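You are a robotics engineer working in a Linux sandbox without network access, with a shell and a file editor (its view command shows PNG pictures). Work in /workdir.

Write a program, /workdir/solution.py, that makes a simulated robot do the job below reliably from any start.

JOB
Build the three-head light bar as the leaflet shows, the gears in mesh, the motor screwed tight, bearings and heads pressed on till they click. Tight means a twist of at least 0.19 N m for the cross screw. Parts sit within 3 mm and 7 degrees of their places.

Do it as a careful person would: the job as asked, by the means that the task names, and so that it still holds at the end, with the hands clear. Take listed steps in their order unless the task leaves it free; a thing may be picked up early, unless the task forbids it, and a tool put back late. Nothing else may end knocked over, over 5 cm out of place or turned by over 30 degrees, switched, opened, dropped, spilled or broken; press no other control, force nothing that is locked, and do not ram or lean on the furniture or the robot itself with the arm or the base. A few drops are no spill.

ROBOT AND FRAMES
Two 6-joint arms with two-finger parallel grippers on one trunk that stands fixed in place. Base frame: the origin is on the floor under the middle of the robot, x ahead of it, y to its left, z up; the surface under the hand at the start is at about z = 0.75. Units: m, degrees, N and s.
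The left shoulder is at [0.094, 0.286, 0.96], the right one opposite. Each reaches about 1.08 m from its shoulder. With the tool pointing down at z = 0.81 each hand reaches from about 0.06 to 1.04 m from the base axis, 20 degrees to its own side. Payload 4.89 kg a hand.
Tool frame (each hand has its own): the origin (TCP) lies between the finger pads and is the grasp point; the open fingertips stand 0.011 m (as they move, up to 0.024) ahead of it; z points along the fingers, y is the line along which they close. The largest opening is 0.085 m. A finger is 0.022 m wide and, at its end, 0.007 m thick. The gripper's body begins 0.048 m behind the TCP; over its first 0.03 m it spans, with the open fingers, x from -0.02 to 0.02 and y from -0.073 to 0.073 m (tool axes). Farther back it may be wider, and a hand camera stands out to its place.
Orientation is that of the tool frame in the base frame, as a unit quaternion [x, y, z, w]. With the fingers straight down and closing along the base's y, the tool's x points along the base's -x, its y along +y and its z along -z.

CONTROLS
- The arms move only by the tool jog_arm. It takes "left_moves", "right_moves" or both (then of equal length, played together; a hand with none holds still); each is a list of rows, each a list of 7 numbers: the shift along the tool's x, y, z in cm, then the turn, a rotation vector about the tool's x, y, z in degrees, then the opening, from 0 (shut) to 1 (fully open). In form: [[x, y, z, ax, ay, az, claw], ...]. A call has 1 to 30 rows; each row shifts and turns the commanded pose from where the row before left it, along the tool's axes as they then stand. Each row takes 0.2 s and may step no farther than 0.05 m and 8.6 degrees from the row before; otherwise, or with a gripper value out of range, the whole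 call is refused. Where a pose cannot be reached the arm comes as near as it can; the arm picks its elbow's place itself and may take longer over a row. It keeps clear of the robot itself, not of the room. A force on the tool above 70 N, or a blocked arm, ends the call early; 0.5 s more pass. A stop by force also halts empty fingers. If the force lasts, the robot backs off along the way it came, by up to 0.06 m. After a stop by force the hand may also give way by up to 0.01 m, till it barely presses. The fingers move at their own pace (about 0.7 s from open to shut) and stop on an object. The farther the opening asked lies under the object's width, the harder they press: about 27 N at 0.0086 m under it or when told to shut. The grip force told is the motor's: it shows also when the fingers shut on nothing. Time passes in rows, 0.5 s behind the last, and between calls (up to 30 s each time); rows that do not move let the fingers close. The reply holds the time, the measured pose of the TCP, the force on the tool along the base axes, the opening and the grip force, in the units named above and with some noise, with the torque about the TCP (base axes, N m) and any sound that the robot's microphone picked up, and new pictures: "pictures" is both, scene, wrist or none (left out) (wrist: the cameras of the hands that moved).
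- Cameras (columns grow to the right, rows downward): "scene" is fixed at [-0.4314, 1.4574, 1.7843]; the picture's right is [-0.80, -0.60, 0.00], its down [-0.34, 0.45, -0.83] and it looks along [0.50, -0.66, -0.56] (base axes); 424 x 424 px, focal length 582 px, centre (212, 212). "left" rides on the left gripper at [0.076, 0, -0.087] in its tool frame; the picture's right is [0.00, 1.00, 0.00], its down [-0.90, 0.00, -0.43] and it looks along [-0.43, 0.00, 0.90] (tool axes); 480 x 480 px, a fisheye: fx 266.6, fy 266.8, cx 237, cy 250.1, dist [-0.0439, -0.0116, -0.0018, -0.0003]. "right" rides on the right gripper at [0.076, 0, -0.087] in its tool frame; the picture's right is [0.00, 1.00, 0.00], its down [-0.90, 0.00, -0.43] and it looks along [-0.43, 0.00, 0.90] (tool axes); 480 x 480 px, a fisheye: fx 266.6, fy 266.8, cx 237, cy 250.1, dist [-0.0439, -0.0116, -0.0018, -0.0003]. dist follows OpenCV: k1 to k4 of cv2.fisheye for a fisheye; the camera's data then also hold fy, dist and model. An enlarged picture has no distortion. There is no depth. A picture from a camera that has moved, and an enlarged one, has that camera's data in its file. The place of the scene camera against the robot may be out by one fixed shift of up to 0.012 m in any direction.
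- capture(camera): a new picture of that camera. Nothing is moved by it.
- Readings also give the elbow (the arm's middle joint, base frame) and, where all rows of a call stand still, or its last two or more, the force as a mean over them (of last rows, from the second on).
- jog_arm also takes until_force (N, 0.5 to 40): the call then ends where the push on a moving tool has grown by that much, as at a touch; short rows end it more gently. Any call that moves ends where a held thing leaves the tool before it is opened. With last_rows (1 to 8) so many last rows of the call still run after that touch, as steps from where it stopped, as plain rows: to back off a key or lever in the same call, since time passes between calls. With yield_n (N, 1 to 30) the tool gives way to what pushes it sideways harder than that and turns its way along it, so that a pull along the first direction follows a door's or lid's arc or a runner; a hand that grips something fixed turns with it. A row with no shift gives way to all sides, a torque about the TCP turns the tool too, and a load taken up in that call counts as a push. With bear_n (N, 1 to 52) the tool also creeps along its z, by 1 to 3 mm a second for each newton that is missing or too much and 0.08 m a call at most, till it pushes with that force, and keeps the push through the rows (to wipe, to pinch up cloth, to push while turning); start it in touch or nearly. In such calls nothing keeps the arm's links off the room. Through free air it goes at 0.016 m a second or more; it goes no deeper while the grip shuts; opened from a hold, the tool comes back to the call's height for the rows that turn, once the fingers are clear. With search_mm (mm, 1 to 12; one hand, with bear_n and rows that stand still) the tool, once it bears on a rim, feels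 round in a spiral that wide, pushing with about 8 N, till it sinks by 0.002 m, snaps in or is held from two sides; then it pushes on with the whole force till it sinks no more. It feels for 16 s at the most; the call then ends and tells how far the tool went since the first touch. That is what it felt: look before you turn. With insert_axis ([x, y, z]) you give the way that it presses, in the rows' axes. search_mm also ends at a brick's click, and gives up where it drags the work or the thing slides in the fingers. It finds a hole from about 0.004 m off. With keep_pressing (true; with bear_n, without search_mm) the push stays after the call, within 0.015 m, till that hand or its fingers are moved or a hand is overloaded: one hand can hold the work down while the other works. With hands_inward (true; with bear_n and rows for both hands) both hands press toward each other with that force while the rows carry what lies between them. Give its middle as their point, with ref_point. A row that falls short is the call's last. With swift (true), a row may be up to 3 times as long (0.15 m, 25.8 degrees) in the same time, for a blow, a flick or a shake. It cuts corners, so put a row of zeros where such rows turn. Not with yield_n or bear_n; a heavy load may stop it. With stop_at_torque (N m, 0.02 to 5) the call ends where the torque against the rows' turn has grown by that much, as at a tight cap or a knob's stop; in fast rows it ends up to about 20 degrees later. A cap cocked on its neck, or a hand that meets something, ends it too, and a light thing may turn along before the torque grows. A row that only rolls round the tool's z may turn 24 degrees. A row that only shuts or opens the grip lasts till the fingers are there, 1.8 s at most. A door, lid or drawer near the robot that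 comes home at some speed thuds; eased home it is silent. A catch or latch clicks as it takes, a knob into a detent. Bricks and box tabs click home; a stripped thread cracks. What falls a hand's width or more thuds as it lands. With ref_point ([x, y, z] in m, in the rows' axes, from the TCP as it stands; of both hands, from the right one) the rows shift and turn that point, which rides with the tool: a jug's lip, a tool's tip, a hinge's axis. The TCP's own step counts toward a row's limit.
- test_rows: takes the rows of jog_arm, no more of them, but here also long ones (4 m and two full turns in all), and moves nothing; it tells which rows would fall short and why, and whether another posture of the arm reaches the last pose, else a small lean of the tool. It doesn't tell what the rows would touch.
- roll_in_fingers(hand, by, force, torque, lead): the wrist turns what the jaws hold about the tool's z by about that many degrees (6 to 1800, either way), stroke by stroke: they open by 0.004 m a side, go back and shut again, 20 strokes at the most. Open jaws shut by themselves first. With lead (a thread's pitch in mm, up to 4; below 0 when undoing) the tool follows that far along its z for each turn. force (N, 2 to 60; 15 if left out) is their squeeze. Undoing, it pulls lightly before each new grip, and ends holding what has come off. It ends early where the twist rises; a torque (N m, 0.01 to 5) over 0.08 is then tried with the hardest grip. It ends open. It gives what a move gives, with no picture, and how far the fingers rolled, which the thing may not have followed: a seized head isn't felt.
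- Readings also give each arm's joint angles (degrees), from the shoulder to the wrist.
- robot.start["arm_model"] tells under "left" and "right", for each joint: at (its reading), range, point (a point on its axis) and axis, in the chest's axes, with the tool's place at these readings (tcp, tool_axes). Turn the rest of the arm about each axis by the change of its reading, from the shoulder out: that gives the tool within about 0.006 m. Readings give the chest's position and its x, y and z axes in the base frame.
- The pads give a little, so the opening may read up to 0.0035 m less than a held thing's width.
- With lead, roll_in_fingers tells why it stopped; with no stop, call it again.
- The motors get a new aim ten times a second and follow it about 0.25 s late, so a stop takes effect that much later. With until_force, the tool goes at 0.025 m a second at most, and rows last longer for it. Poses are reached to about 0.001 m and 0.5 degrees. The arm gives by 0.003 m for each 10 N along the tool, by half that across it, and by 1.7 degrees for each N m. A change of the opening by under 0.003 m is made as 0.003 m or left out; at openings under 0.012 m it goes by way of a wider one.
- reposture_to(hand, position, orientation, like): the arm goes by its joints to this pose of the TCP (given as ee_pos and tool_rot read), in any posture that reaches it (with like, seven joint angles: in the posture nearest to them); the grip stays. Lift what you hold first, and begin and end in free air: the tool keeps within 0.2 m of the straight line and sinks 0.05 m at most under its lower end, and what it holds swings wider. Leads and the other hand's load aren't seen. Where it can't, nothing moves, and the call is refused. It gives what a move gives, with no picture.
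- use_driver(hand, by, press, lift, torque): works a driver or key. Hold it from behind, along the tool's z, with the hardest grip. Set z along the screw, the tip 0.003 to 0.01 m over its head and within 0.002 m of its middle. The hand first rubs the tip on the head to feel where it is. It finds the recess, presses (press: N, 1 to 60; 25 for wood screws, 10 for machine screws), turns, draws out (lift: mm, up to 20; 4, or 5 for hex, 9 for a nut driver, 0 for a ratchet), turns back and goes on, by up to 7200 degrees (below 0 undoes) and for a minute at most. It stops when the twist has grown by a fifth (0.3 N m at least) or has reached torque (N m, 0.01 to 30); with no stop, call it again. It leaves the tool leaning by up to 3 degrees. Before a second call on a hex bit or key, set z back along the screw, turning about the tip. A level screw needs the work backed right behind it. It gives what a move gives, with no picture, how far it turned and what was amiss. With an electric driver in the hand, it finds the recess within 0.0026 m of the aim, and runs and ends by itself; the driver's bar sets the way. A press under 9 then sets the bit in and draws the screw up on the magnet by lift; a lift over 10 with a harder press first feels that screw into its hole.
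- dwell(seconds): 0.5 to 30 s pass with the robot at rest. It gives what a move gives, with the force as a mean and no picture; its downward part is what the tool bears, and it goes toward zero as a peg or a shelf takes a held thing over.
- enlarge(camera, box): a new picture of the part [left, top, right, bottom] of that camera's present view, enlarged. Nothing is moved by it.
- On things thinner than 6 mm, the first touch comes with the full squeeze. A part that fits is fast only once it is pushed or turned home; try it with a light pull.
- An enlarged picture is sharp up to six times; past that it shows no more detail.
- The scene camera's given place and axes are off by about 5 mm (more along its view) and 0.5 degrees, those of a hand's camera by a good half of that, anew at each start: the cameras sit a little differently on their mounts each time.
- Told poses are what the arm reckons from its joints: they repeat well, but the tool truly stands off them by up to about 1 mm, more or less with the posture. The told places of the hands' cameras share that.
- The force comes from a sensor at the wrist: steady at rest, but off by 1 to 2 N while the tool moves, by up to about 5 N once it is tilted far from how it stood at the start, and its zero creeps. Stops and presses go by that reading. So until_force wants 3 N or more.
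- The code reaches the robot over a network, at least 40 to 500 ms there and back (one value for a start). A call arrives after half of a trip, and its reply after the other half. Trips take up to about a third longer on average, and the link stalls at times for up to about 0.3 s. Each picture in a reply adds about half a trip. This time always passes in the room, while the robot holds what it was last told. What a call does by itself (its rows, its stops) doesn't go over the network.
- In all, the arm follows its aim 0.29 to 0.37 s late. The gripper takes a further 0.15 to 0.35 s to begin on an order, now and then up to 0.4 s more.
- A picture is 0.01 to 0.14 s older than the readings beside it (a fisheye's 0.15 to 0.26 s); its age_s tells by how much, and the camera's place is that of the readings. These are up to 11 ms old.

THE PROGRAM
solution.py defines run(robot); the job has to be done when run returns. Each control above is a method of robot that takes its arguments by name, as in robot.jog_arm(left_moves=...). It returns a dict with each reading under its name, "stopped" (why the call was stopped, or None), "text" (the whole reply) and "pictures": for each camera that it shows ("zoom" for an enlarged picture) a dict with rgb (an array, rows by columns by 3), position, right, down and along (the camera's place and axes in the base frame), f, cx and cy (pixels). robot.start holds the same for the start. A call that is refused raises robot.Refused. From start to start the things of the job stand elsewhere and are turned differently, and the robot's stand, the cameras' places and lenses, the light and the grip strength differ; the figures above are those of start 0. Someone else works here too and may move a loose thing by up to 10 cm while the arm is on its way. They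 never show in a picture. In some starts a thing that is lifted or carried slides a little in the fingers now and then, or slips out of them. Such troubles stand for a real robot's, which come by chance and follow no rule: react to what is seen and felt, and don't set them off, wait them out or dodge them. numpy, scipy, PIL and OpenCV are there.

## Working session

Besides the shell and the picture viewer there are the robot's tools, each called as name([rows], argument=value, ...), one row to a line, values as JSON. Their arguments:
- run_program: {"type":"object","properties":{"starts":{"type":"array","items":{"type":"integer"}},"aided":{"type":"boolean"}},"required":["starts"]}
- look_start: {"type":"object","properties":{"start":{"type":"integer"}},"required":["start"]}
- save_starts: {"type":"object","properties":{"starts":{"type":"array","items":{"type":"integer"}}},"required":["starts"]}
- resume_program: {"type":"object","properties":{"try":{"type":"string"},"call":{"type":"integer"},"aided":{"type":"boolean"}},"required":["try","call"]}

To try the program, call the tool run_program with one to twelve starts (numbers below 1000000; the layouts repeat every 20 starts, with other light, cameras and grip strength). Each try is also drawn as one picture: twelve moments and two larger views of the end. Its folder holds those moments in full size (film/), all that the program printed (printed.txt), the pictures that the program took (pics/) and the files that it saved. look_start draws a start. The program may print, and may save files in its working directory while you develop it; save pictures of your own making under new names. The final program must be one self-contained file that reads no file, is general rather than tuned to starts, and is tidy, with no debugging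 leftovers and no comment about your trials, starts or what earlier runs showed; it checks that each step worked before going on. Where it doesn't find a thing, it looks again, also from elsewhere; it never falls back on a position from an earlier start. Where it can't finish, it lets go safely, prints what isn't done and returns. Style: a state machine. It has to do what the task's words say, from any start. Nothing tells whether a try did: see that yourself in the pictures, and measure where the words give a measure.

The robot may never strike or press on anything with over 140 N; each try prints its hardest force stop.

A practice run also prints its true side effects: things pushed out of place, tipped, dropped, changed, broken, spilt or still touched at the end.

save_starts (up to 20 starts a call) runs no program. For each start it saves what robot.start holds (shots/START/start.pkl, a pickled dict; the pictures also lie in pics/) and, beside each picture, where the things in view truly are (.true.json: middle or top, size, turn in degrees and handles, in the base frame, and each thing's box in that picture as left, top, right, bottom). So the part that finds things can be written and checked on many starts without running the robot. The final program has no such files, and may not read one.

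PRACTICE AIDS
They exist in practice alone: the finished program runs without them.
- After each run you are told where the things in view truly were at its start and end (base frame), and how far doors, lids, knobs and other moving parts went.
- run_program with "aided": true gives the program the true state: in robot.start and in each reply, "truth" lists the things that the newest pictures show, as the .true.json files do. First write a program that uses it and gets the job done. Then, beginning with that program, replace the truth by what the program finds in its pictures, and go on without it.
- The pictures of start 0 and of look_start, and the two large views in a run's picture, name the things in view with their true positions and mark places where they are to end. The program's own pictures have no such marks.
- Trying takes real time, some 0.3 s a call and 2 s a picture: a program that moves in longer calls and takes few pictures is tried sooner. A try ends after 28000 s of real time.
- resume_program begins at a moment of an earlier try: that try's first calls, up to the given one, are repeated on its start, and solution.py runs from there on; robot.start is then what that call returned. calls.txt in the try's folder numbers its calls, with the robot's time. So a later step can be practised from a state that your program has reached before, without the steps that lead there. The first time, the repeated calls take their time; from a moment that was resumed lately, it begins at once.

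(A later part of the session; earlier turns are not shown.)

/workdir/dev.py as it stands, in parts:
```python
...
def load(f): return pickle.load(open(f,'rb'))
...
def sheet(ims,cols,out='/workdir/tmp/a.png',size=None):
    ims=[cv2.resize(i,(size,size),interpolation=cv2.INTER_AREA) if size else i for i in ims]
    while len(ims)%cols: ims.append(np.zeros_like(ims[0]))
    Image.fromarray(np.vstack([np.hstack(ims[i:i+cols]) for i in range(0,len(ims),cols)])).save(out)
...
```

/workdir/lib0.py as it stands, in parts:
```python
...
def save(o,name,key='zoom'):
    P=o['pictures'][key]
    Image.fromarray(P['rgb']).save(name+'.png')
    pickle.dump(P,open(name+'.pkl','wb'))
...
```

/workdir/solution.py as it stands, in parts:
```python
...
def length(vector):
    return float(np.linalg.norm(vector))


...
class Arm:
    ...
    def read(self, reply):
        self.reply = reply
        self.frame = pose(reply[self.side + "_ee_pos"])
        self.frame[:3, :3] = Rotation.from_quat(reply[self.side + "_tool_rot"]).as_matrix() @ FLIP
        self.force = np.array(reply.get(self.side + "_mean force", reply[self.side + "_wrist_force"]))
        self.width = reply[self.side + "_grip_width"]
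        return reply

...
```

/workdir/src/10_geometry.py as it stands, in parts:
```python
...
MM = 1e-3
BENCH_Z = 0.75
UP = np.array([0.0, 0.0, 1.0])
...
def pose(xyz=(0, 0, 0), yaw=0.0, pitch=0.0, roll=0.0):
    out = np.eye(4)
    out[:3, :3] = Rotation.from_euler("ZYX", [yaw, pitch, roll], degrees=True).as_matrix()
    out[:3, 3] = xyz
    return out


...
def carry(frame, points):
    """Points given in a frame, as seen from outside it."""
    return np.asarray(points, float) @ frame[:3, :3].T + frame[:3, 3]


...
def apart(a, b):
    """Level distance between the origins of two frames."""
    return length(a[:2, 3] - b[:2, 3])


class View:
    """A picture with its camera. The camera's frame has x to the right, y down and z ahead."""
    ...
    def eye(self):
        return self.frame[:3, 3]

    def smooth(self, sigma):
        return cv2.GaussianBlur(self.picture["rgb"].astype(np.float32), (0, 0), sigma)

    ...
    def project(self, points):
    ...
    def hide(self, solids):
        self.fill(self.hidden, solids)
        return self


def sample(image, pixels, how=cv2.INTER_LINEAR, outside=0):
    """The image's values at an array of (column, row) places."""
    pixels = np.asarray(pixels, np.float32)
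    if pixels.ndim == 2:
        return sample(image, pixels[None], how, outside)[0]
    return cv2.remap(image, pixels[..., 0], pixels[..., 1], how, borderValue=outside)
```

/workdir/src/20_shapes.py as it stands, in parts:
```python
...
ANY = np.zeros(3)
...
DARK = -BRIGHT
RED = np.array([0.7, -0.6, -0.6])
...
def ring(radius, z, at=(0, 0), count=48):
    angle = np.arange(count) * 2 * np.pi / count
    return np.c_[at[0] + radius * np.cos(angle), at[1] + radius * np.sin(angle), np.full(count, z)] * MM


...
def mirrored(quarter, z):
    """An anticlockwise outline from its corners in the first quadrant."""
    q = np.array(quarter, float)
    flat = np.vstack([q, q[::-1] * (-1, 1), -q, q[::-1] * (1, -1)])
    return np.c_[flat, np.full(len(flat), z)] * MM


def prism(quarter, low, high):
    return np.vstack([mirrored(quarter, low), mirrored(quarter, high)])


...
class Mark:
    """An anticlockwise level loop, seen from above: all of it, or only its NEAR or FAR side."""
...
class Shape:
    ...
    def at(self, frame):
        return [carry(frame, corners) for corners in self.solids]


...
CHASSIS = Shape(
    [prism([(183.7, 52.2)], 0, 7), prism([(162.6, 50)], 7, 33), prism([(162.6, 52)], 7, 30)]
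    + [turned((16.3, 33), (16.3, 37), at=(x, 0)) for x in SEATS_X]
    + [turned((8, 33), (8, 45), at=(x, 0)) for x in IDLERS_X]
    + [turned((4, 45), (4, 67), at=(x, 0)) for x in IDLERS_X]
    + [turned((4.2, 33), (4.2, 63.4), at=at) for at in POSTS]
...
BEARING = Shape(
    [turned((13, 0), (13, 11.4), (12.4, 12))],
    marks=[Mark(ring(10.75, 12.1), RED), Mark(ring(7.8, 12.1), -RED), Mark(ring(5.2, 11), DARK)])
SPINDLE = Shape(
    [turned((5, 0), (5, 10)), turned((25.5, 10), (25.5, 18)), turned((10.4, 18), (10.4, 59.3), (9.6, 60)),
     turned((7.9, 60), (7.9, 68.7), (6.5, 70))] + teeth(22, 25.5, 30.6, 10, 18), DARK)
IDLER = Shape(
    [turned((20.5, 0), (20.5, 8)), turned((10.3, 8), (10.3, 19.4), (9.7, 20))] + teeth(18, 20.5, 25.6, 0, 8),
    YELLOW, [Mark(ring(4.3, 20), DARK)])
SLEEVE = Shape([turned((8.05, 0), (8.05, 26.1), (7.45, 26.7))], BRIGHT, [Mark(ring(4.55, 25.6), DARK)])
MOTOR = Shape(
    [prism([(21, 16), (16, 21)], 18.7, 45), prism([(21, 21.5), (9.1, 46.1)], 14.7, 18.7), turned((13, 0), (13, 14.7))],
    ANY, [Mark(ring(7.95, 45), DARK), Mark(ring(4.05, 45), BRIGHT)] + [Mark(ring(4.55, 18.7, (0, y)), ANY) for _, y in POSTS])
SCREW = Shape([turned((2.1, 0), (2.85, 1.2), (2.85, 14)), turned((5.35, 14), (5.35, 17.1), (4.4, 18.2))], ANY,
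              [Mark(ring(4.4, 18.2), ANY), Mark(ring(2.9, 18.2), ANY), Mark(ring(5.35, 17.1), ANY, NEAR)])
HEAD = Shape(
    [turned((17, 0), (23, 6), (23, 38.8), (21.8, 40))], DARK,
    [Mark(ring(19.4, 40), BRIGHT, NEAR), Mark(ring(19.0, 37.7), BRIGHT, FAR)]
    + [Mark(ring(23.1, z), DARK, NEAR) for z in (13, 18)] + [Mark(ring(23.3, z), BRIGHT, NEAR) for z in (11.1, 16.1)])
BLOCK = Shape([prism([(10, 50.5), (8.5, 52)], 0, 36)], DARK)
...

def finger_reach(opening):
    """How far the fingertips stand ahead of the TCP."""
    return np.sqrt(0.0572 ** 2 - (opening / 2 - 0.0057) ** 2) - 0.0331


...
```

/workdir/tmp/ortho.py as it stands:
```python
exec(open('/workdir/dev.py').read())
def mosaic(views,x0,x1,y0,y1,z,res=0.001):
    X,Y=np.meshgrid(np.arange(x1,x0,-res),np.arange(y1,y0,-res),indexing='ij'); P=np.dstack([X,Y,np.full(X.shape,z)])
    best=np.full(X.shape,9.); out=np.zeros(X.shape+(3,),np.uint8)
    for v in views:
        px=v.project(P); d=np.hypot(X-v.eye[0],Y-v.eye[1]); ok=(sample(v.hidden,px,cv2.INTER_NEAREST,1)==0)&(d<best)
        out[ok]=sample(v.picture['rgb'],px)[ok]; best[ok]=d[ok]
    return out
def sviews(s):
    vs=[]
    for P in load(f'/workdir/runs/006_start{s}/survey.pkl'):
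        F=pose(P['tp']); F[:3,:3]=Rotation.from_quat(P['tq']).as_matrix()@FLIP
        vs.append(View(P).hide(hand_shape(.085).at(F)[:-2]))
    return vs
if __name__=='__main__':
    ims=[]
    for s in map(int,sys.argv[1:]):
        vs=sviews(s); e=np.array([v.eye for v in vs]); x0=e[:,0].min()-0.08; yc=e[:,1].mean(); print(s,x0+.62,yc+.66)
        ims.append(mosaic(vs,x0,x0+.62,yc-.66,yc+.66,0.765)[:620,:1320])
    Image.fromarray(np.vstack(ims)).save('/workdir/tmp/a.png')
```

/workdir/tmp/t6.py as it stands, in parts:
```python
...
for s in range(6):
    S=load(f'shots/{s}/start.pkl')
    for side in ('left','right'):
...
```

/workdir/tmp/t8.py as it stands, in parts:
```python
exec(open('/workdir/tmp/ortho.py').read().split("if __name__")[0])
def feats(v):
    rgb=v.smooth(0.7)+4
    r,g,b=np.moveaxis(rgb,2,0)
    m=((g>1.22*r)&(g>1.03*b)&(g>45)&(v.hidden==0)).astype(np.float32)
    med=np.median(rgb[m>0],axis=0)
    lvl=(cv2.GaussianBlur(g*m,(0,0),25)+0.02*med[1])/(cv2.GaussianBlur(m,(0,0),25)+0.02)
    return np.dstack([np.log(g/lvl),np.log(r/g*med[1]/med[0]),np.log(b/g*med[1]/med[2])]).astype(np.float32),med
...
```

View /workdir/tmp/a.png

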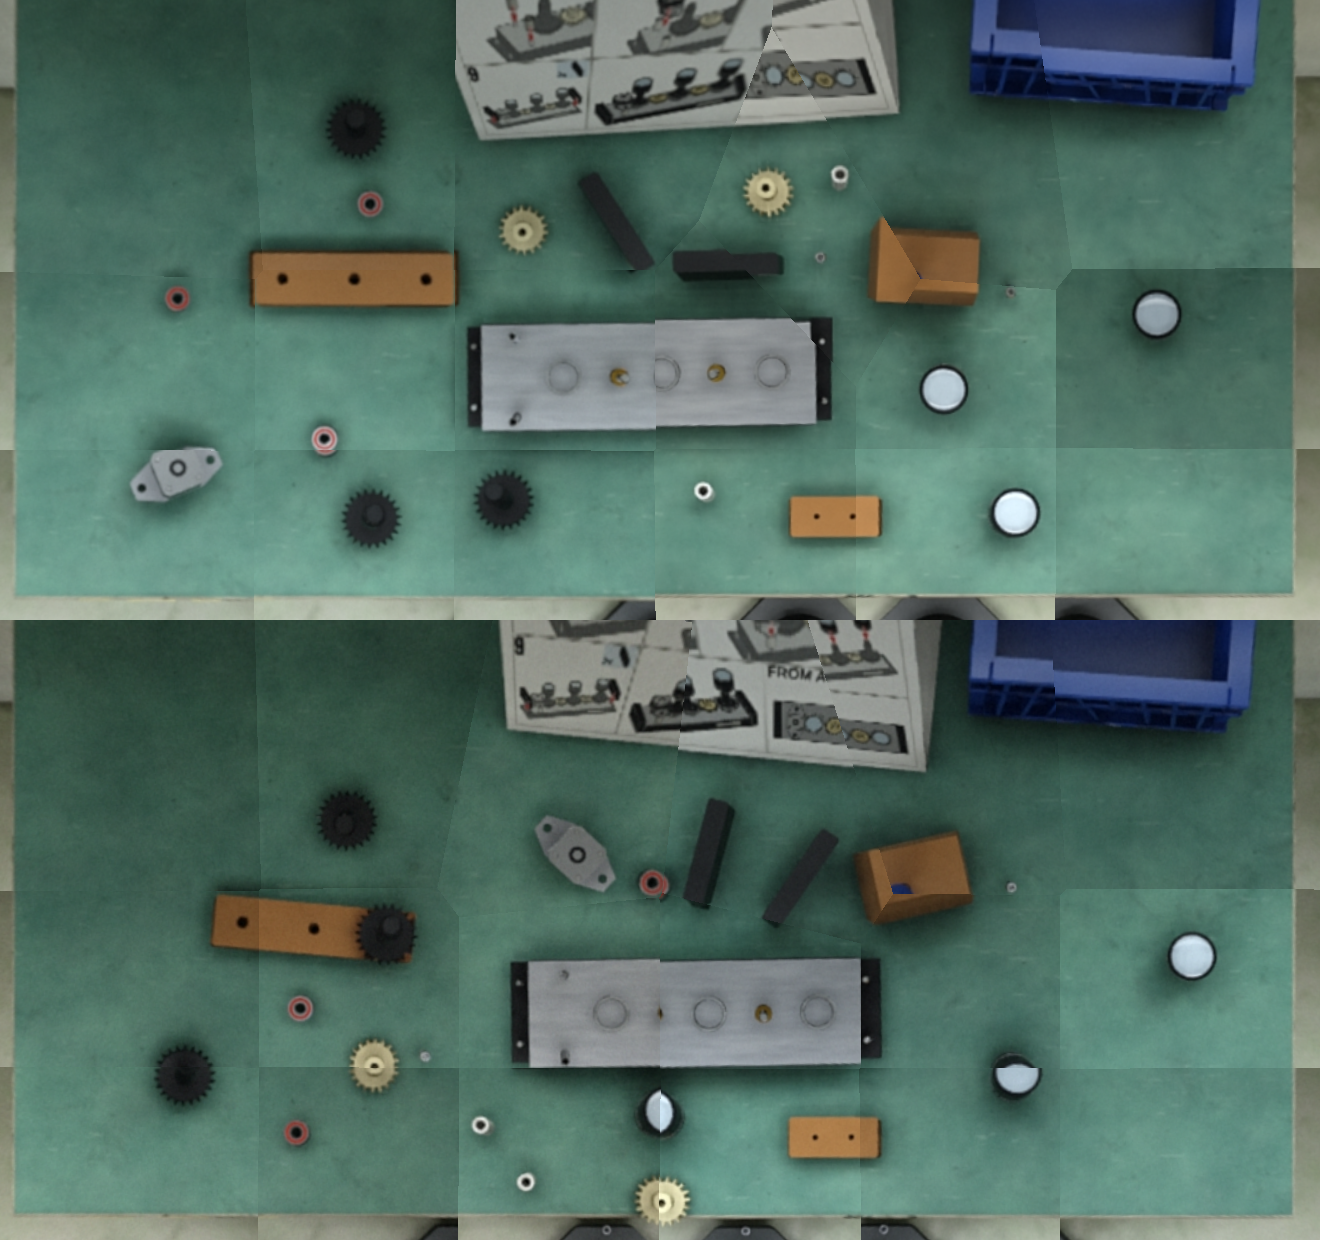

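View /workdir/start0/pics/000_scene.png

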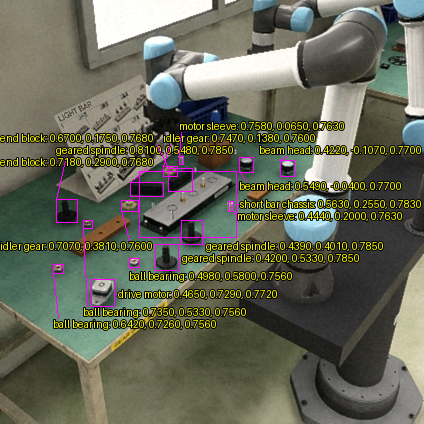

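```bash
cd /workdir && cat > tmp/t9.py <<'EOF'
exec(open('/workdir/dev.py').read())
S=load('shots/0/start.pkl')
for side in ('left','right'):
    m=S['arm_model'][side]
    for k,v in m.items(): print(side,k,np.array(v).tolist() if not isinstance(v,str) else v)
print([k for k in S])
names={}
for s in range(20):
    T={}
    for f in glob.glob(f'shots/{s}/pics/*.true.json'):
        for t in json.load(open(f)).get('things',[]): T[tuple(t['centre'])]=t
    for t in T.values(): names.setdefault(t['name'],[]).append(t)
    dl=sorted((round(length(np.array(t['centre'][:2])-(.06,.42)),3),t['name'].split()[-1]) for t in T.values())
    print(s,len(T),[d for d in dl if d[0]<.30],[d for d in dl if d[0]>.84])
for n,ts in names.items(): print(n,len(ts),ts[0].get('size'),{tuple(t['foot_top_z']) for t in ts})
EOF
python3 tmp/t9.py; awk '/^def run/{p=1} p' runs/006_start0/solution.py
```

```text
left at [-14.2, -3.02, 0.0, 110.38, 107.39, 90.01, -14.2]
left range [[-170.0, 170.0], [-95.0, 112.0], [0.0, 0.0], [2.0, 164.0], [-66.0, 273.0], [-170.0, 170.0], [-175.0, 175.0]]
left point [[0.06, 0.42, 0.0], [0.0939, 0.2862, 0.0], [0.0939, 0.2862, 0.0], [0.04, 0.4077, 0.4244], [0.4027, 0.4995, 0.3074], [0.4339, 0.3764, 0.3074], [0.5309, 0.4009, 0.2075]]
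left axis [[0.0, 0.0, -1.0], [-0.2453, 0.9694, 0.0], [0.0, 0.0, 0.0], [-0.2453, 0.9694, 0.0], [0.2453, -0.9694, 0.0], [0.9694, 0.2453, 0.0004], [-0.0004, -0.0002, 1.0]]
left slides [False, False, False, False, False, False, False]
left tcp [0.5309, 0.401, 0.0654]
left tool_axes [[-1.0, 0.0, -0.0004], [0.0, 1.0, 0.0002], [0.0004, 0.0002, -1.0]]
right at [8.73, 14.21, 0.0, 95.25, 109.45, 90.0, 8.7]
right range [[-170.0, 170.0], [-95.0, 112.0], [0.0, 0.0], [2.0, 164.0], [-66.0, 273.0], [-170.0, 170.0], [-175.0, 175.0]]
right point [[0.06, -0.42, 0.0], [0.0391, -0.2836, 0.0], [0.0391, -0.2836, 0.0], [0.1621, -0.3973, 0.412], [0.5274, -0.3412, 0.2814], [0.5081, -0.2156, 0.2814], [0.6069, -0.2005, 0.1813]]
right axis [[0.0, 0.0, 1.0], [-0.1517, 0.9884, 0.0], [0.0, 0.0, 0.0], [-0.1517, 0.9884, 0.0], [0.1517, -0.9884, 0.0], [-0.9884, -0.1517, 0.0003], [-0.0003, 0.0, -1.0]]
right slides [False, False, False, False, False, False, False]
right tcp [0.6069, -0.2005, 0.0393]
right tool_axes [[-1.0, -0.0005, 0.0003], [-0.0005, 1.0, 0.0], [-0.0003, 0.0, -1.0]]
['stopped', 'text', 'time_s', 'left_ee_pos', 'left_tool_rot', 'left_wrist_force', 'left_ft_torque', 'left_grip_width', 'left_finger_force', 'left_joint angles', 'left_elbow', 'right_ee_pos', 'right_tool_rot', 'right_wrist_force', 'right_ft_torque', 'right_grip_width', 'right_finger_force', 'right_joint angles', 'right_elbow', 'chest position', 'chest axes', 'pictures', 'arm_model']
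0 16 [] []
1 16 [(0.236, 'bearing'), (0.264, 'motor'), (0.279, 'bearing')] [(0.849, 'head')]
2 16 [] [(0.942, 'head')]
3 16 [] [(0.845, 'block'), (1.081, 'head')]
4 16 [] []
5 16 [] [(0.919, 'head')]
6 16 [] [(0.861, 'block'), (0.99, 'head')]
7 16 [] []
8 16 [] []
9 16 [] []
10 16 [(0.293, 'motor')] []
11 16 [] [(0.908, 'head')]
12 16 [] []
13 16 [(0.288, 'motor'), (0.291, 'sleeve')] []
14 16 [] []
15 16 [(0.225, 'motor'), (0.243, 'spindle'), (0.292, 'gear')] []
16 16 [(0.223, 'motor')] []
17 16 [(0.252, 'motor'), (0.267, 'sleeve'), (0.294, 'gear')] []
18 16 [] [(0.919, 'head')]
19 16 [] [(0.862, 'sleeve'), (0.894, 'head')]
short bar chassis 20 [0.368, 0.104, 0.067] {(0.75, 0.817)}
geared spindle 60 [0.061, 0.061, 0.07] {(0.756, 0.826), (0.75, 0.82)}
idler gear 40 [0.05, 0.051, 0.02] {(0.75, 0.77)}
motor sleeve 40 [0.016, 0.016, 0.027] {(0.75, 0.777)}
end block 40 [0.02, 0.104, 0.036] {(0.75, 0.786)}
drive motor 20 [0.042, 0.092, 0.045] {(0.75, 0.795)}
ball bearing 60 [0.026, 0.026, 0.012] {(0.75, 0.762)}
beam head 40 [0.046, 0.046, 0.04] {(0.75, 0.79)}
def run(robot):
    L=Arm(robot,'left'); R=Arm(robot,'right')
    xs=np.arange(0.0,1.3,0.004); ys=np.arange(-0.9,1.1,0.004)
    G=np.stack(np.meshgrid(xs,ys,indexing='ij'),-1).reshape(-1,2); G=np.c_[G,np.full(len(G),0.75)]
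    m=np.zeros((len(xs),len(ys)),bool)
    for c in ('left','right'):
        P=robot.start['pictures'][c]; im=cv2.GaussianBlur(P['rgb'].astype(np.float32),(0,0),1)+1
        r,g,b=im[...,0],im[...,1],im[...,2]
        gm=(g>1.22*r)&(g>1.03*b)&(g>45)
        uv=project(P,G).reshape(len(xs),len(ys),2).astype(np.float32)
        m|=cv2.remap(gm.astype(np.uint8),uv[...,0],uv[...,1],0)>0
    m=cv2.morphologyEx(m.astype(np.uint8),cv2.MORPH_OPEN,np.ones((5,5)))
    n,l,st,_=cv2.connectedComponentsWithStats(m); k=1+st[1:,4].argmax()
    pts=G[(l==k).ravel(),:2]; x0=pts[:,0].min(); yc=(pts[:,1].min()+pts[:,1].max())/2
    out=[]
    for j,dy in enumerate((0.1,0.3,0.5)):
        for dx in (0.06,0.24,0.42)[::(-1)**j]:
            rows={}
            for A,y,by in ((L,yc+dy,0.42),(R,yc+dy-0.6,-0.42)):
                p=np.array([x0+dx+0.076,y]); b=np.array([0.06,by]); d=np.linalg.norm(p-b)
                p=b+(p-b)*np.clip(d,0.3,0.83)/d
                rows[A.side+'_moves']=A.rows(np.r_[p,1.0],Rdown(0),1,0.045)
            n=max(map(len,rows.values()))+3
            for v in rows.values(): v+=[[0,0,0,0,0,0,1]]*(n-len(v))
            o=robot.jog_arm(**rows,pictures='wrist'); L.update(o); R.update(o)
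            if o['stopped'] or extra(o): print(o['stopped'],extra(o))
            for c in ('left','right'):
                P=dict(o['pictures'][c]); P['side']=c; P['tp']=o[c+'_ee_pos']; P['tq']=o[c+'_tool_rot']; P['q']=o[c+'_joint angles']; out.append(P)
    pickle.dump(out,open('survey.pkl','wb'))
```

```bash
cd /workdir && grep -l -i "test_rows" runs/*/solution.py; awk '/^def run/{p=1} p' runs/007_start0/solution.py | grep -n -B3 -A8 test_rows | head -50; cut -c1-260 runs/007_start0/printed.txt | head -70
```

```text
runs/005_start0/solution.py
runs/007_start0/solution.py
8-        for y in (0.2,0.3,0.38,0.46,0.56):
9-            fr=[pose([0.45,y,z+0.1],yaw)]+[pose([x,y,z],yaw) for x in np.arange(0.40,0.15,-0.01)]
10-            rows=[L.row(a,b) for a,b in zip([L.aim]+fr,fr)]
11:            t=robot.test_rows(left_moves=rows)['text']
12-            print(z,yaw,y,t[:60],'...',t[t.find('('):][:110])
13-    # right cam calibration on head + screw
14-    k=0
15-    for X,rad in (([0.6204,-0.2527,0.775],0.035),):
16-        for yaw,h,pit,off in ((0,0.08,0,0.076),(90,0.08,0,0.076),(-90,0.08,0,0.076),(-150,0.08,0,0.076),(0,0.22,0,0.076),(-90,0.22,0,0.0),(0,0.07,0,-0.03),(0,0.07,-40,-0.08),(-90,0.07,-40,-0.08)):
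17-            if yaw==-90 and pit: yaw=-45
18-            F=pose(np.r_[X[:2],0.75+h],yaw)@pose([off,0,0],0,pit)
19-            R.follow([shifted(R.aim,[0,0,max(0,0.87-R.aim[2,3])]),shifted(F,[0,0,max(0,0.87-F[2,3])]),F],rest=4)
[0.06   0.4202 0.9599] 0.8169977502424027 -0.13402731 0.10000169000000003 0.24204372 0.13398907
0.775 0 0.2 left hand would fall short: row 21, 22, 23, 24, 25, 26 (row  ... (row 21: the arm would meet the robot's body; short by 0.01 m and 0.0 degrees; no clear posture reaches the la
0.775 0 0.3 left hand would fall short: row 12, 13, 14, 15, 16, 17, 18,  ... (row 12: the arm would meet the robot's body; short by 0.004 m and 0.0 degrees; no clear posture reaches the l
0.775 0 0.38 left hand would fall short: row 10, 11, 12, 13, 14, 15, 16,  ... (row 10: the arm would meet the robot's body; short by 0.009 m and 0.0 degrees; no clear posture reaches the l
0.775 0 0.46 left hand would fall short: row 10, 11, 12, 13, 14, 15, 16,  ... (row 10: the arm would meet the robot's body; short by 0.009 m and 0.0 degrees; no clear posture reaches the l
0.775 0 0.56 left hand would fall short: row 13, 14, 15, 16, 17, 18, 19,  ... (row 13: the arm would meet the robot's body; short by 0.004 m and 0.0 degrees; no clear posture reaches the l
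0.775 90 0.2 left hand would fall short: row 21, 22, 23, 24, 25, 26 (row  ... (row 21: the arm would meet the robot's body; short by 0.011 m and 0.0 degrees; no clear posture reaches the l
0.775 90 0.3 left hand would fall short: row 12, 13, 14, 15, 16, 17, 18,  ... (row 12: the arm would meet the robot's body; short by 0.004 m and 0.0 degrees; no clear posture reaches the l
0.775 90 0.38 left hand would fall short: row 10, 11, 12, 13, 14, 15, 16,  ... (row 10: the arm would meet the robot's body; short by 0.009 m and 0.0 degrees; no clear posture reaches the l
0.775 90 0.46 left hand would fall short: row 10, 11, 12, 13, 14, 15, 16,  ... (row 10: the arm would meet the robot's body; short by 0.009 m and 0.0 degrees; no clear posture reaches the l
0.775 90 0.56 left hand would fall short: row 13, 14, 15, 16, 17, 18, 19,  ... (row 13: the arm would meet the robot's body; short by 0.004 m and 0.0 degrees; no clear posture reaches the l
0.775 -90 0.2 left hand would fall short: row 21, 22, 23, 24, 25, 26 (row  ... (row 21: the arm would meet the robot's body; short by 0.011 m and 0.0 degrees; no clear posture reaches the l
0.775 -90 0.3 left hand would fall short: row 12, 13, 14, 15, 16, 17, 18,  ... (row 12: the arm would meet the robot's body; short by 0.004 m and 0.0 degrees; no clear posture reaches the l
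0.775 -90 0.38 left hand would fall short: row 10, 11, 12, 13, 14, 15, 16,  ... (row 10: the arm would meet the robot's body; short by 0.009 m and 0.0 degrees; no clear posture reaches the l
0.775 -90 0.46 left hand would fall short: row 10, 11, 12, 13, 14, 15, 16,  ... (row 10: the arm would meet the robot's body; short by 0.009 m and 0.0 degrees; no clear posture reaches the l
0.775 -90 0.56 left hand would fall short: row 13, 14, 15, 16, 17, 18, 19,  ... (row 13: the arm would meet the robot's body; short by 0.004 m and 0.0 degrees; no clear posture reaches the l
0.775 170 0.2 left hand would fall short: row 1, 2, 3, 4, 5, 6, 7, 8, 9, 1 ... (row 1: joint 6 at its end (1 is at the shoulder); short by 0.009 m and 6.0 degrees; no clear posture reaches 
0.775 170 0.3 left hand would fall short: row 12, 13, 14, 15, 16, 17, 18,  ... (row 12: the arm would meet the robot's body; short by 0.004 m and 0.0 degrees; no clear posture reaches the l
0.775 170 0.38 left hand would fall short: row 10, 11, 12, 13, 14, 15, 16,  ... (row 10: the arm would meet the robot's body; short by 0.009 m and 0.0 degrees; no clear posture reaches the l
0.775 170 0.46 left hand would fall short: row 10, 11, 12, 13, 14, 15, 16,  ... (row 10: the arm would meet the robot's body; short by 0.009 m and 0.0 degrees; no clear posture reaches the l
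0.775 170 0.56 left hand would fall short: row 14, 15, 16, 17, 18, 19, 20,  ... (row 14: the arm would meet the robot's body; short by 0.013 m and 0.0 degrees; no clear posture reaches the l
0.9 0 0.2 every row is in reach ... h
0.9 0 0.3 left hand would fall short: row 18, 19, 20, 21, 22, 23, 24,  ... (row 18: the arm would meet the robot's body; short by 0.004 m and 0.0 degrees; no clear posture reaches the l
0.9 0 0.38 left hand would fall short: row 16, 17, 18, 19, 20, 21, 22,  ... (row 16: the arm would meet the robot's body; short by 0.005 m and 0.0 degrees; no clear posture reaches the l
0.9 0 0.46 left hand would fall short: row 17, 18, 19, 20, 21, 22, 23,  ... (row 17: the arm would meet the robot's body; short by 0.008 m and 0.0 degrees; no clear posture reaches the l
0.9 0 0.56 left hand would fall short: row 21, 22, 23, 24, 25, 26 (row  ... (row 21: the arm would meet the robot's body; short by 0.01 m and 0.0 degrees; no clear posture reaches the la
0.9 90 0.2 every row is in reach ... h
0.9 90 0.3 left hand would fall short: row 19, 20, 21, 22, 23, 24, 25,  ... (row 19: the arm would meet the robot's body; short by 0.005 m and 0.0 degrees; no clear posture reaches the l
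0.9 90 0.38 left hand would fall short: row 17, 18, 19, 20, 21, 22, 23,  ... (row 17: the arm would meet the robot's body; short by 0.011 m and 0.0 degrees; no clear posture reaches the l
0.9 90 0.46 left hand would fall short: row 17, 18, 19, 20, 21, 22, 23,  ... (row 17: the arm would meet the robot's body; short by 0.009 m and 0.0 degrees; no clear posture reaches the l
0.9 90 0.56 left hand would fall short: row 20, 21, 22, 23, 24, 25, 26 ( ... (row 20: the arm would meet the robot's body; short by 0.008 m and 0.0 degrees; no clear posture reaches the l
0.9 -90 0.2 every row is in reach ... h
0.9 -90 0.3 left hand would fall short: row 19, 20, 21, 22, 23, 24, 25,  ... (row 19: the arm would meet the robot's body; short by 0.005 m and 0.0 degrees; no clear posture reaches the l
0.9 -90 0.38 left hand would fall short: row 17, 18, 19, 20, 21, 22, 23,  ... (row 17: the arm would meet the robot's body; short by 0.011 m and 0.0 degrees; no clear posture reaches the l
0.9 -90 0.46 left hand would fall short: row 18, 19, 20, 21, 22, 23, 24,  ... (row 18: the arm would meet the robot's body; short by 0.009 m and 0.0 degrees; no clear posture reaches the l
0.9 -90 0.56 left hand would fall short: row 22, 23, 24, 25, 26 (row 22:  ... (row 22: joint 6 at its end (1 is at the shoulder); short by 0.005 m and 0.0 degrees; no clear posture reaches
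0.9 170 0.2 left hand would fall short: row 1, 2, 3, 4, 5, 6, 7, 8, 9, 1 ... (row 1: joint 6 at its end (1 is at the shoulder); short by 0.008 m and 6.0 degrees; another posture of the ar
0.9 170 0.3 left hand would fall short: row 21, 22, 23, 24, 25, 26 (row  ... (row 21: the arm would meet the robot's body; short by 0.004 m and 0.0 degrees; no clear posture reaches the l
0.9 170 0.38 left hand would fall short: row 18, 19, 20, 21, 22, 23, 24,  ... (row 18: the arm would meet the robot's body; short by 0.006 m and 0.0 degrees; no clear posture reaches the l
0.9 170 0.46 left hand would fall short: row 17, 18, 19, 20, 21, 22, 23,  ... (row 17: the arm would meet the robot's body; short by 0.012 m and 0.0 degrees; no clear posture reaches the l
0.9 170 0.56 left hand would fall short: row 21, 22, 23, 24, 25, 26 (row  ... (row 21: the arm would meet the robot's body; short by 0.007 m and 0.0 degrees; no clear posture reaches the l
open           t74 l p [500.1 149.7 899.9] aim-p [-0.1  0.3  0.1] F [0.38 0.38 0.32] T [-0.04, 0.08, 0.01] w 0.0852 g 0.1 
open           t76 l p [500.1 149.6 899.9] aim-p [-0.1  0.4  0.1] F [0.4  0.38 0.3 ] T [-0.05, 0.08, 0.01] w 0.0452 g 0.2 
open           t79 l p [500.1 149.6 899.9] aim-p [-0.1  0.4  0.1] F [0.39 0.4  0.32] T [-0.06, 0.1, 0.0] w 0.0204 g 0.1 
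open           t82 l p [500.1 149.7 899.9] aim-p [-0.1  0.3  0.1] F [0.39 0.42 0.34] T [-0.07, 0.07, 0.01] w 0.0 g 19.6 
open           t88 l p [500.2 149.6 900.1] aim-p [-0.2  0.4 -0.1] F [0.44 0.37 0.37] T [-0.05, 0.09, 0.0] w 0.03 g 0.0 
```

```bash
cd /workdir && cat > tmp/t10.py <<'EOF'
exec(open('/workdir/tmp/t8.py').read().split("probe=")[0])
s=int(sys.argv[1]); vs=sviews(s); ims=[]
for k in map(int,sys.argv[2:]):
    f,_=feats(vs[k]); L,a,b=np.moveaxis(f,2,0)
    fo=np.clip(np.maximum.reduce([(a-.07)/.12,(-L-.45)/.25,(L-.2)/.2]),0,1)
    g=lambda x:np.dstack([np.clip(x*255,0,255).astype(np.uint8)]*3)
    ims+=[im[:300,90:390][::-1,::-1] for im in (vs[k].picture['rgb'],g(a/.6+.2),g(fo))]
sheet(ims,3,size=450)
EOF
python3 tmp/t10.py 3 2 15
```

```text
(no output)
```

View /workdir/tmp/a.png

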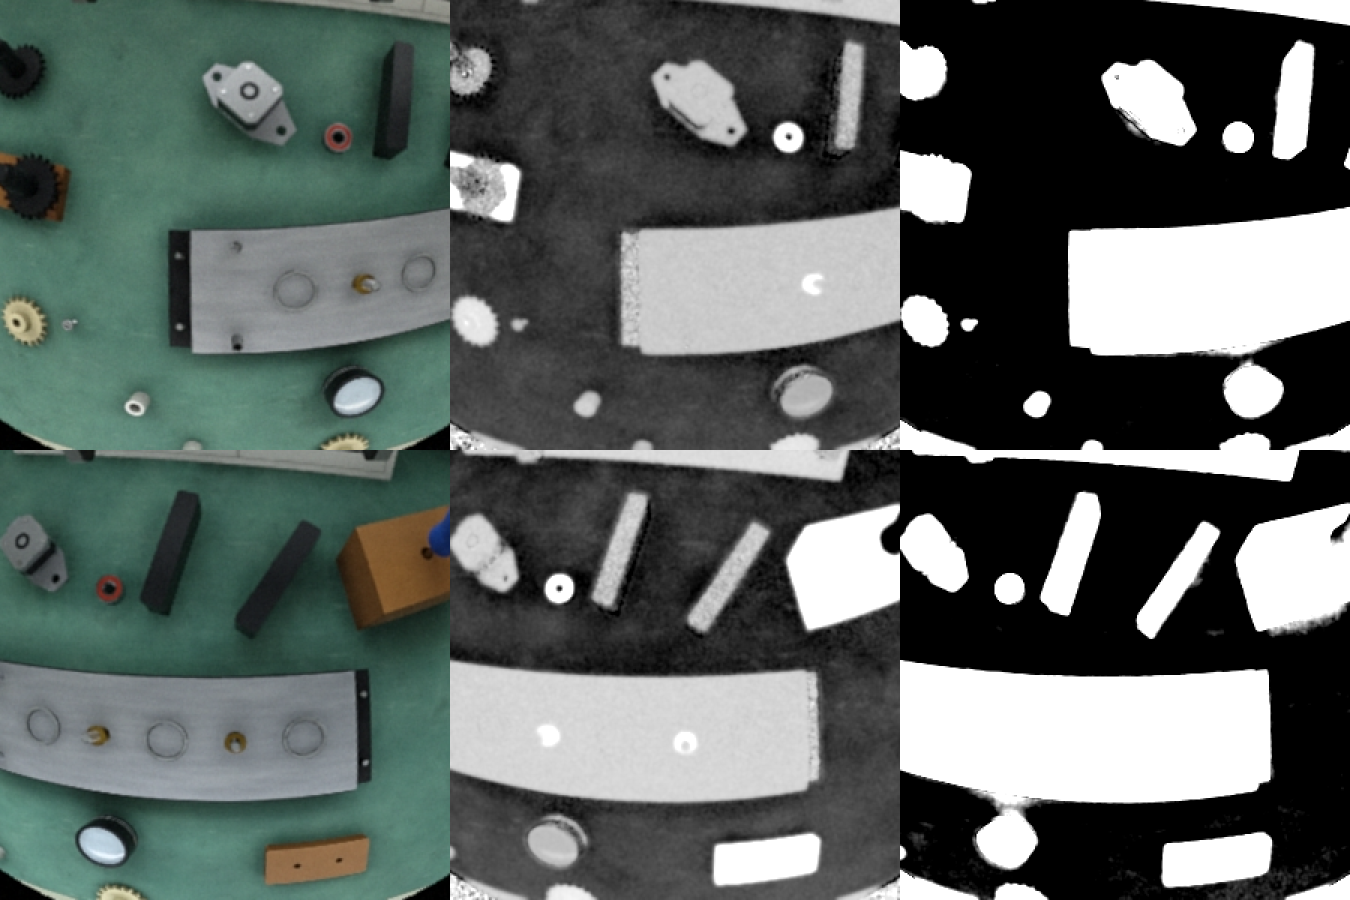

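```bash
cd /workdir && cat > src/40_survey.py <<'EOF'


# ---------------------------------------------------------------------------------------------
# Finding the things on the bench
# ---------------------------------------------------------------------------------------------

CELL = 2 * MM


@dataclass(eq=False)
class Kind:
    name: str
    shape: Shape
    count: int
    period: float           # the turn in degrees after which it looks the same; 0 if it is round
    level: float            # height of the face that shows most from above, mm
    colour: tuple           # of that face: lightness, redness and blueness against the bench
    width: float = 0        # where it is gripped, across its y axis, mm
    tip_z: float = 0        # of the fingertips over its foot when it is gripped, mm


WOOD = (0.0, 0.85, -0.5)
chassis = Kind("chassis", CHASSIS, 1, 180, 30, (0.3, 0.34, 0.15))
stand = Kind("driver stand", STAND, 1, 180, 70, WOOD)
long_rack = Kind("spindle rack", LONG_RACK, 1, 180, 16, WOOD)
short_rack = Kind("screw rack", SHORT_RACK, 1, 180, 16, WOOD)
motor = Kind("motor", MOTOR, 1, 180, 24, (0.15, 0.34, 0.15), 42, 23)
spindle = Kind("spindle", SPINDLE, 3, 360 / 22, 20, (-1.1, 0.3, 0.15), 20.8, 30)
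block = Kind("end block", BLOCK, 2, 180, 36, (-0.7, 0.34, 0.15), 20, 16)
idler = Kind("idler", IDLER, 2, 20, 8, (0.35, 0.4, -0.1), 20.6, 9.5)
head = Kind("head", HEAD, 3, 0, 39, (0.4, 0.28, 0.17), 46, 19)
bearing = Kind("bearing", BEARING, 3, 0, 12, (-0.2, 0.7, 0.15), 26, 5.5)
sleeve = Kind("sleeve", SLEEVE, 2, 0, 24, (0.1, 0.3, 0.1), 16.1, 8)
screw = Kind("screw", SCREW, 2, 0, 17, (0.0, 0.3, 0.1), 10.7, 11)
KINDS = (chassis, stand, long_rack, short_rack, motor, spindle, block, idler, head, bearing, sleeve, screw)


@dataclass(eq=False)
class Thing:
    kind: Kind
    frame: np.ndarray

    @property
    def solids(self):
        return self.kind.shape.at(self.frame)


def is_green(rgb):
    red, green, blue = np.moveaxis(rgb, 2, 0)
    return (green > 1.22 * red) & (green > 1.03 * blue) & (green > 45)


def colours(view):
    """Lightness, redness and blueness of each pixel, as logarithms against the bench near it."""
    rgb = view.smooth(0.7) + 4
    bench = is_green(rgb) & (view.hidden == 0)
    if bench.sum() < 100:
        return np.zeros_like(rgb)
    rgb = np.log(rgb / np.median(rgb[bench], axis=0))
    weight = bench.astype(np.float32)
    rgb -= cv2.GaussianBlur(rgb * weight[..., None], (0, 0), 25) / (cv2.GaussianBlur(weight, (0, 0), 25)[..., None] + 0.02)
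    return rgb @ np.float32([[0, 1, 0], [1, -1, -1], [0, 0, 1]])


def ramp(values, zero, one):
    return np.clip((values - zero) / (one - zero), 0, 1)


def level_grid(low, high, step):
    xs, ys = np.meshgrid(np.arange(low[0], high[0], step), np.arange(low[1], high[1], step), indexing="ij")
    return np.dstack([xs, ys, np.full(xs.shape, BENCH_Z)])


def bench_extent(views):
    """The corners of the largest green patch at the bench's height."""
    grid = level_grid((0, -1.2), (1.4, 1.2), 4 * MM)
    green = np.maximum.reduce([sample(np.uint8(is_green(view.smooth(1.0) + 1)), view.project(grid), cv2.INTER_NEAREST)
                               for view in views])
    labels, _ = ndimage.label(cv2.morphologyEx(green, cv2.MORPH_OPEN, np.ones((5, 5))))
    patch = grid[labels == 1 + np.bincount(labels.ravel())[1:].argmax(), :2]
    return patch.min(0), patch.max(0)


def footprint(shape, yaw):
    """Weights for the inside of a shape seen from above, and for a band round it."""
    fine, half = 4, int(shape.radius / CELL) + 6
    size = (2 * half + 1) * fine
    mask = np.zeros((size, size), np.uint8)
    for corners in shape.at(pose(yaw=yaw)):
        cv2.fillConvexPoly(mask, cv2.convexHull(np.int32(corners[:, 1::-1] / CELL * fine + size / 2)), 1)
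    gap = cv2.distanceTransform(1 - mask, cv2.DIST_L2, 3) * CELL / fine
    parts = [cv2.resize(np.float32(part), None, fx=1 / fine, fy=1 / fine, interpolation=cv2.INTER_AREA)
             for part in (mask, (gap > 1.5 * MM) & (gap < 8 * MM))]
    return [part / part.sum() for part in parts]


class Survey:
    """Wide views of the bench, merged into maps at any height. What is known is hidden in them."""

    def __init__(self, views, low, high):
        self.views = views
        self.grid = level_grid(low - 0.02, high + 0.02, CELL)
        self.layers, self.on_bench = [], []
        rim = self.grid[16:-16, 16:-16]
        rim = np.vstack([rim[0], rim[:, -1], rim[-1, ::-1], rim[::-1, 0]])
        for view in views:
            colour = colours(view)
            _, red, blue = np.moveaxis(colour, 2, 0)
            wood = ramp(red, 0.45, 0.65) * ramp(blue, -0.15, -0.3)
            self.layers.append((np.dstack([ramp(red, 0.07, 0.2) - wood, wood, ramp(blue, 0.35, 0.6)]), colour))
            self.on_bench.append(cv2.fillPoly(np.zeros_like(view.hidden), [np.int32(view.project(rim))], 1))

    def merged(self, level):
        """Maps of how much each cell looks like a part, wood and blue plastic, and of its colour."""
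        total = np.zeros(self.grid.shape[:2] + (7,), np.float32)
        for view, layers, on_bench in zip(self.views, self.layers, self.on_bench):
            under = (view.eye[:2] - self.grid[0, 0, :2]) / CELL
            near = tuple(slice(max(0, int(at - 125)), int(at + 125)) for at in under)
            points = self.grid[near] + level * UP
            pixels = view.project(points)
            free = on_bench * (1 - cv2.dilate(view.hidden, np.ones((7, 7), np.uint8)))
            weight = sample(free, pixels, cv2.INTER_NEAREST) * np.exp(-((points - view.eye)[..., :2] ** 2).sum(2) / 0.12 ** 2)
            total[near] += weight[..., None] * np.dstack([*(sample(layer, pixels) for layer in layers), np.ones(weight.shape)])
        mean = total / (total[..., 6:] + 0.005)
        return mean[..., :3], mean[..., 3:6], mean[..., 6]

    def find(self, kind, count):
        classes, colour, seen = self.merged(kind.level * MM)
        layer = classes[..., int(kind.colour is WOOD)] - 0.5 * seen
        best, yaws = np.zeros_like(layer), np.zeros_like(layer)
        stride = np.degrees(5 * MM / kind.shape.radius)
        for yaw in np.arange(0, 180, stride) if kind.period == 180 else [0]:
            inside, band = footprint(kind.shape, yaw)
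            score = cv2.filter2D(layer, -1, inside - band, borderType=cv2.BORDER_CONSTANT)
            yaws[score > best] = yaw
            best = np.maximum(best, score)
        found = []
        for cell in zip(*np.nonzero((best > 0.25) & (best == ndimage.maximum_filter(best, 9)))):
            inside, _ = footprint(kind.shape, yaws[cell])
            offsets = np.indices(inside.shape).transpose(1, 2, 0) - len(inside) // 2
            cells = (offsets + cell)[..., ::-1]
            tint = np.tensordot(inside, sample(colour, cells), 2) / (inside * sample(seen, cells)).sum()
            score = best[cell] - 0.1 * length((tint - kind.colour) / (0.25, 0.15, 0.08))
            found.append((score, pose(self.grid[cell], yaws[cell]), best[cell], tint))
        return sorted(found, key=lambda entry: -entry[0])
EOF
python3 - <<'EOF'
import re
p='/workdir/src/20_shapes.py'; s=open(p).read()
s=s.replace('''

def finger_reach''','''STAND = Shape([prism([(35, 51.5)], 0, 70)], None, [Mark(mirrored([(35, 51.5)], 70), ANY), Mark(ring(5, 70), DARK)])
LONG_RACK = Shape([prism([(26, 102.5)], 0, 16)], RED)
SHORT_RACK = Shape([prism([(20, 45)], 0, 16)], RED)


def finger_reach''',1)
open(p,'w').write(s)
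EOF
cat > tmp/t11.py <<'EOF'
exec(open('/workdir/tmp/ortho.py').read().split("if __name__")[0])
def truth(s):
    T={}
    for f in glob.glob(f'shots/{s}/pics/*.true.json'):
        for t in json.load(open(f)).get('things',[]): T[tuple(t['centre'])]=t
    return list(T.values())
if __name__=='__main__':
  st={}
  for s in map(int,sys.argv[1:]):
    S=load(f'shots/{s}/start.pkl'); low,high=bench_extent([View(S['pictures'][c]) for c in ('left','right')])
    t0=time.time(); vs=sviews(s); sv=Survey(vs,low,high); line=f'{s} {low} {high}'
    for k in KINDS:
        c=sv.find(k,k.count); got=[]; nxt=0
        for e in c:
            if any(apart(e[1],g[1])<k.shape.radius for g in got): continue
            if len(got)==k.count: nxt=e[0]; break
            got.append(e)
        for g in got:
            for v in vs: v.hide(k.shape.at(g[1]))
            st.setdefault(k.name,[]).append([g[0],g[2],*g[3],nxt])
        if len(got)<k.count: print('missing',k.name)
    print(line,round(time.time()-t0,1))
  for n,a in st.items(): a=np.array(a); print(f'{n:13s}',*[np.percentile(a[:,i],[0,50,100]).round(2) for i in range(5)],a[:,5].max().round(2))
EOF
python3 tmp/t11.py 0 1 2 3 4 5 6 7 8 9
```

```text
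0 [ 0.344 -0.396] [1.076 0.896] 6.8
1 [ 0.244 -0.544] [0.976 0.736] 6.2
2 [ 0.344 -0.588] [1.076 0.696] 6.2
3 [ 0.392 -0.604] [1.136 0.692] 6.1
4 [ 0.34  -0.444] [1.08  0.844] 6.1
5 [ 0.288 -0.548] [1.028 0.744] 6.5
6 [ 0.396 -0.592] [1.116 0.692] 6.1
7 [ 0.34  -0.388] [1.08 0.9 ] 6.0
8 [ 0.392 -0.4  ] [1.132 0.892] 6.2
9 [ 0.284 -0.548] [1.024 0.744] 6.1
chassis       [0.74 0.79 0.82] [0.77 0.82 0.86] [0.2  0.26 0.29] [0.33 0.34 0.35] [0.13 0.14 0.14] 0.4
driver stand  [-0.04  0.04  0.18] [0.37 0.47 0.62] [-0.13 -0.07 -0.04] [0.48 0.57 0.63] [-0.27 -0.19 -0.14] 0.04
spindle rack  [-0.32  0.24  0.67] [0.27 0.55 0.88] [-0.16 -0.13 -0.05] [0.24 0.65 0.7 ] [-0.36 -0.32 -0.13] 0.0
screw rack    [0.16 0.52 0.58] [0.48 0.78 0.81] [-0.09 -0.06 -0.02] [0.6  0.63 0.66] [-0.35 -0.33 -0.27] 0.22
motor         [0.69 0.74 0.79] [0.75 0.81 0.85] [-0.01  0.06  0.17] [0.28 0.29 0.33] [0.11 0.12 0.13] 0.31
spindle       [0.45 0.76 0.85] [0.54 0.82 0.86] [-1.21 -1.07 -0.97] [0.21 0.27 0.36] [0.08 0.12 0.15] 0.31
end block     [0.48 0.82 0.88] [0.56 0.86 0.9 ] [-0.82 -0.64 -0.54] [0.27 0.3  0.32] [0.12 0.14 0.15] 0.15
idler         [0.52 0.78 0.86] [0.57 0.83 0.9 ] [0.23 0.26 0.35] [0.34 0.35 0.4 ] [-0.12 -0.1  -0.09] 0.52
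head          [0.65 0.7  0.75] [0.72 0.79 0.84] [0.11 0.19 0.34] [0.21 0.24 0.27] [0.13 0.15 0.18] 0.27
bearing       [nan nan nan] [0.27 0.9  0.93] [nan nan nan] [nan nan nan] [nan nan nan] 0.8
sleeve        [0.31 0.72 0.84] [0.4  0.77 0.88] [0.02 0.16 0.29] [0.14 0.31 0.39] [0.05 0.08 0.13] 0.35
screw         [0.33 0.71 0.82] [0.43 0.77 0.87] [-0.12  0.04  0.26] [0.17 0.24 0.34] [0.05 0.08 0.2 ] 0.48/workdir/src/40_survey.py:142: RuntimeWarning: invalid value encountered in divide
  tint = np.tensordot(inside, sample(colour, cells), 2) / (inside * sample(seen, cells)).sum()
```

```bash
cd /workdir && sed -i 's/WOOD = (0.0, 0.85, -0.5)/WOOD = (-0.1, 0.63, -0.3)/; s/ramp(red, 0.45, 0.65) \* ramp(blue, -0.15, -0.3)/ramp(red, 0.42, 0.55) * ramp(blue, -0.1, -0.2)/; s/(inside \* sample(seen, cells)).sum()$/((inside * sample(seen, cells)).sum() + 0.01)/' src/40_survey.py
cat > tmp/t12.py <<'EOF'
exec(open('/workdir/tmp/t11.py').read().split("if __name__=='__main__':\n  st")[0])
ims=[]
for s in map(int,sys.argv[1:]):
    S=load(f'shots/{s}/start.pkl'); low,high=bench_extent([View(S['pictures'][c]) for c in ('left','right')])
    vs=sviews(s); sv=Survey(vs,low,high)
    x1,y1=low[0]+.54,high[1]+.02
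    im=mosaic(vs,low[0]-.02,x1,low[1]-.05,y1,0.768)[:560,:1320].copy()
    for k in KINDS:
        c=sv.find(k,k.count); got=[]
        for e in c:
            if any(apart(e[1],g[1])<k.shape.radius for g in got): continue
            if len(got)==k.count:
                if e[0]>.3: cv2.putText(im,f'{k.name[:3]}?{e[0]:.2f}',(int((y1-e[1][1,3])*1000),int((x1-e[1][0,3])*1000)+25),0,.45,(0,255,255),1)
                break
            got.append(e)
        for g in got:
            for v in vs: v.hide(k.shape.at(g[1]))
            c=carry(g[1],k.shape.corners); px=np.int32(np.c_[y1-c[:,1],x1-c[:,0]]*1000)
            cv2.polylines(im,[cv2.convexHull(px)],True,(255,0,255),1); cv2.putText(im,f'{k.name[:3]}{g[0]:.2f}',tuple(px.min(0).tolist()),0,.45,(255,255,0),1)
    ims.append(im)
Image.fromarray(np.vstack(ims)).save('tmp/a.png')
EOF
python3 tmp/t11.py 0 1 2 3 4 5 6 7 8 9 | tail -12; python3 tmp/t12.py 1 7
```

```text
chassis       [0.74 0.78 0.81] [0.77 0.82 0.86] [0.2  0.26 0.29] [0.32 0.33 0.35] [0.13 0.13 0.14] 0.39
driver stand  [0.25 0.34 0.42] [0.41 0.52 0.58] [-0.15 -0.08 -0.04] [0.49 0.57 0.62] [-0.24 -0.18 -0.13] 0.32
spindle rack  [-0.    0.7   0.89] [0.33 0.78 0.95] [-0.53 -0.13 -0.05] [0.24 0.66 0.7 ] [-0.37 -0.32 -0.12] 0.07
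screw rack    [0.47 0.83 0.85] [0.51 0.87 0.89] [-0.09 -0.06 -0.01] [0.6  0.62 0.65] [-0.34 -0.33 -0.27] 0.36
motor         [0.69 0.74 0.78] [0.75 0.81 0.85] [-0.01  0.06  0.17] [0.28 0.29 0.33] [0.11 0.12 0.13] 0.31
spindle       [0.25 0.76 0.85] [0.34 0.82 0.86] [-1.15 -1.05 -0.06] [0.21 0.27 0.34] [0.07 0.12 0.14] 0.28
end block     [0.36 0.81 0.88] [0.42 0.86 0.9 ] [-0.82 -0.63 -0.53] [0.26 0.3  0.31] [0.12 0.13 0.15] 0.15
idler         [0.52 0.78 0.85] [0.57 0.83 0.9 ] [0.22 0.26 0.34] [0.33 0.35 0.4 ] [-0.11 -0.1  -0.09] 0.52
head          [0.23 0.7  0.75] [0.37 0.79 0.84] [0.11 0.19 0.34] [0.21 0.24 0.35] [0.08 0.14 0.18] 0.27
bearing       [0.66 0.76 0.81] [0.86 0.9  0.93] [-0.48 -0.32 -0.13] [0.51 0.56 0.69] [0.03 0.07 0.1 ] 0.4
sleeve        [0.52 0.73 0.86] [0.59 0.77 0.89] [0.07 0.18 0.29] [0.27 0.32 0.39] [0.07 0.08 0.1 ] 0.38
screw         [0.43 0.73 0.85] [0.54 0.79 0.9 ] [-0.12  0.04  0.18] [0.17 0.23 0.29] [0.04 0.08 0.2 ] 0.35
```

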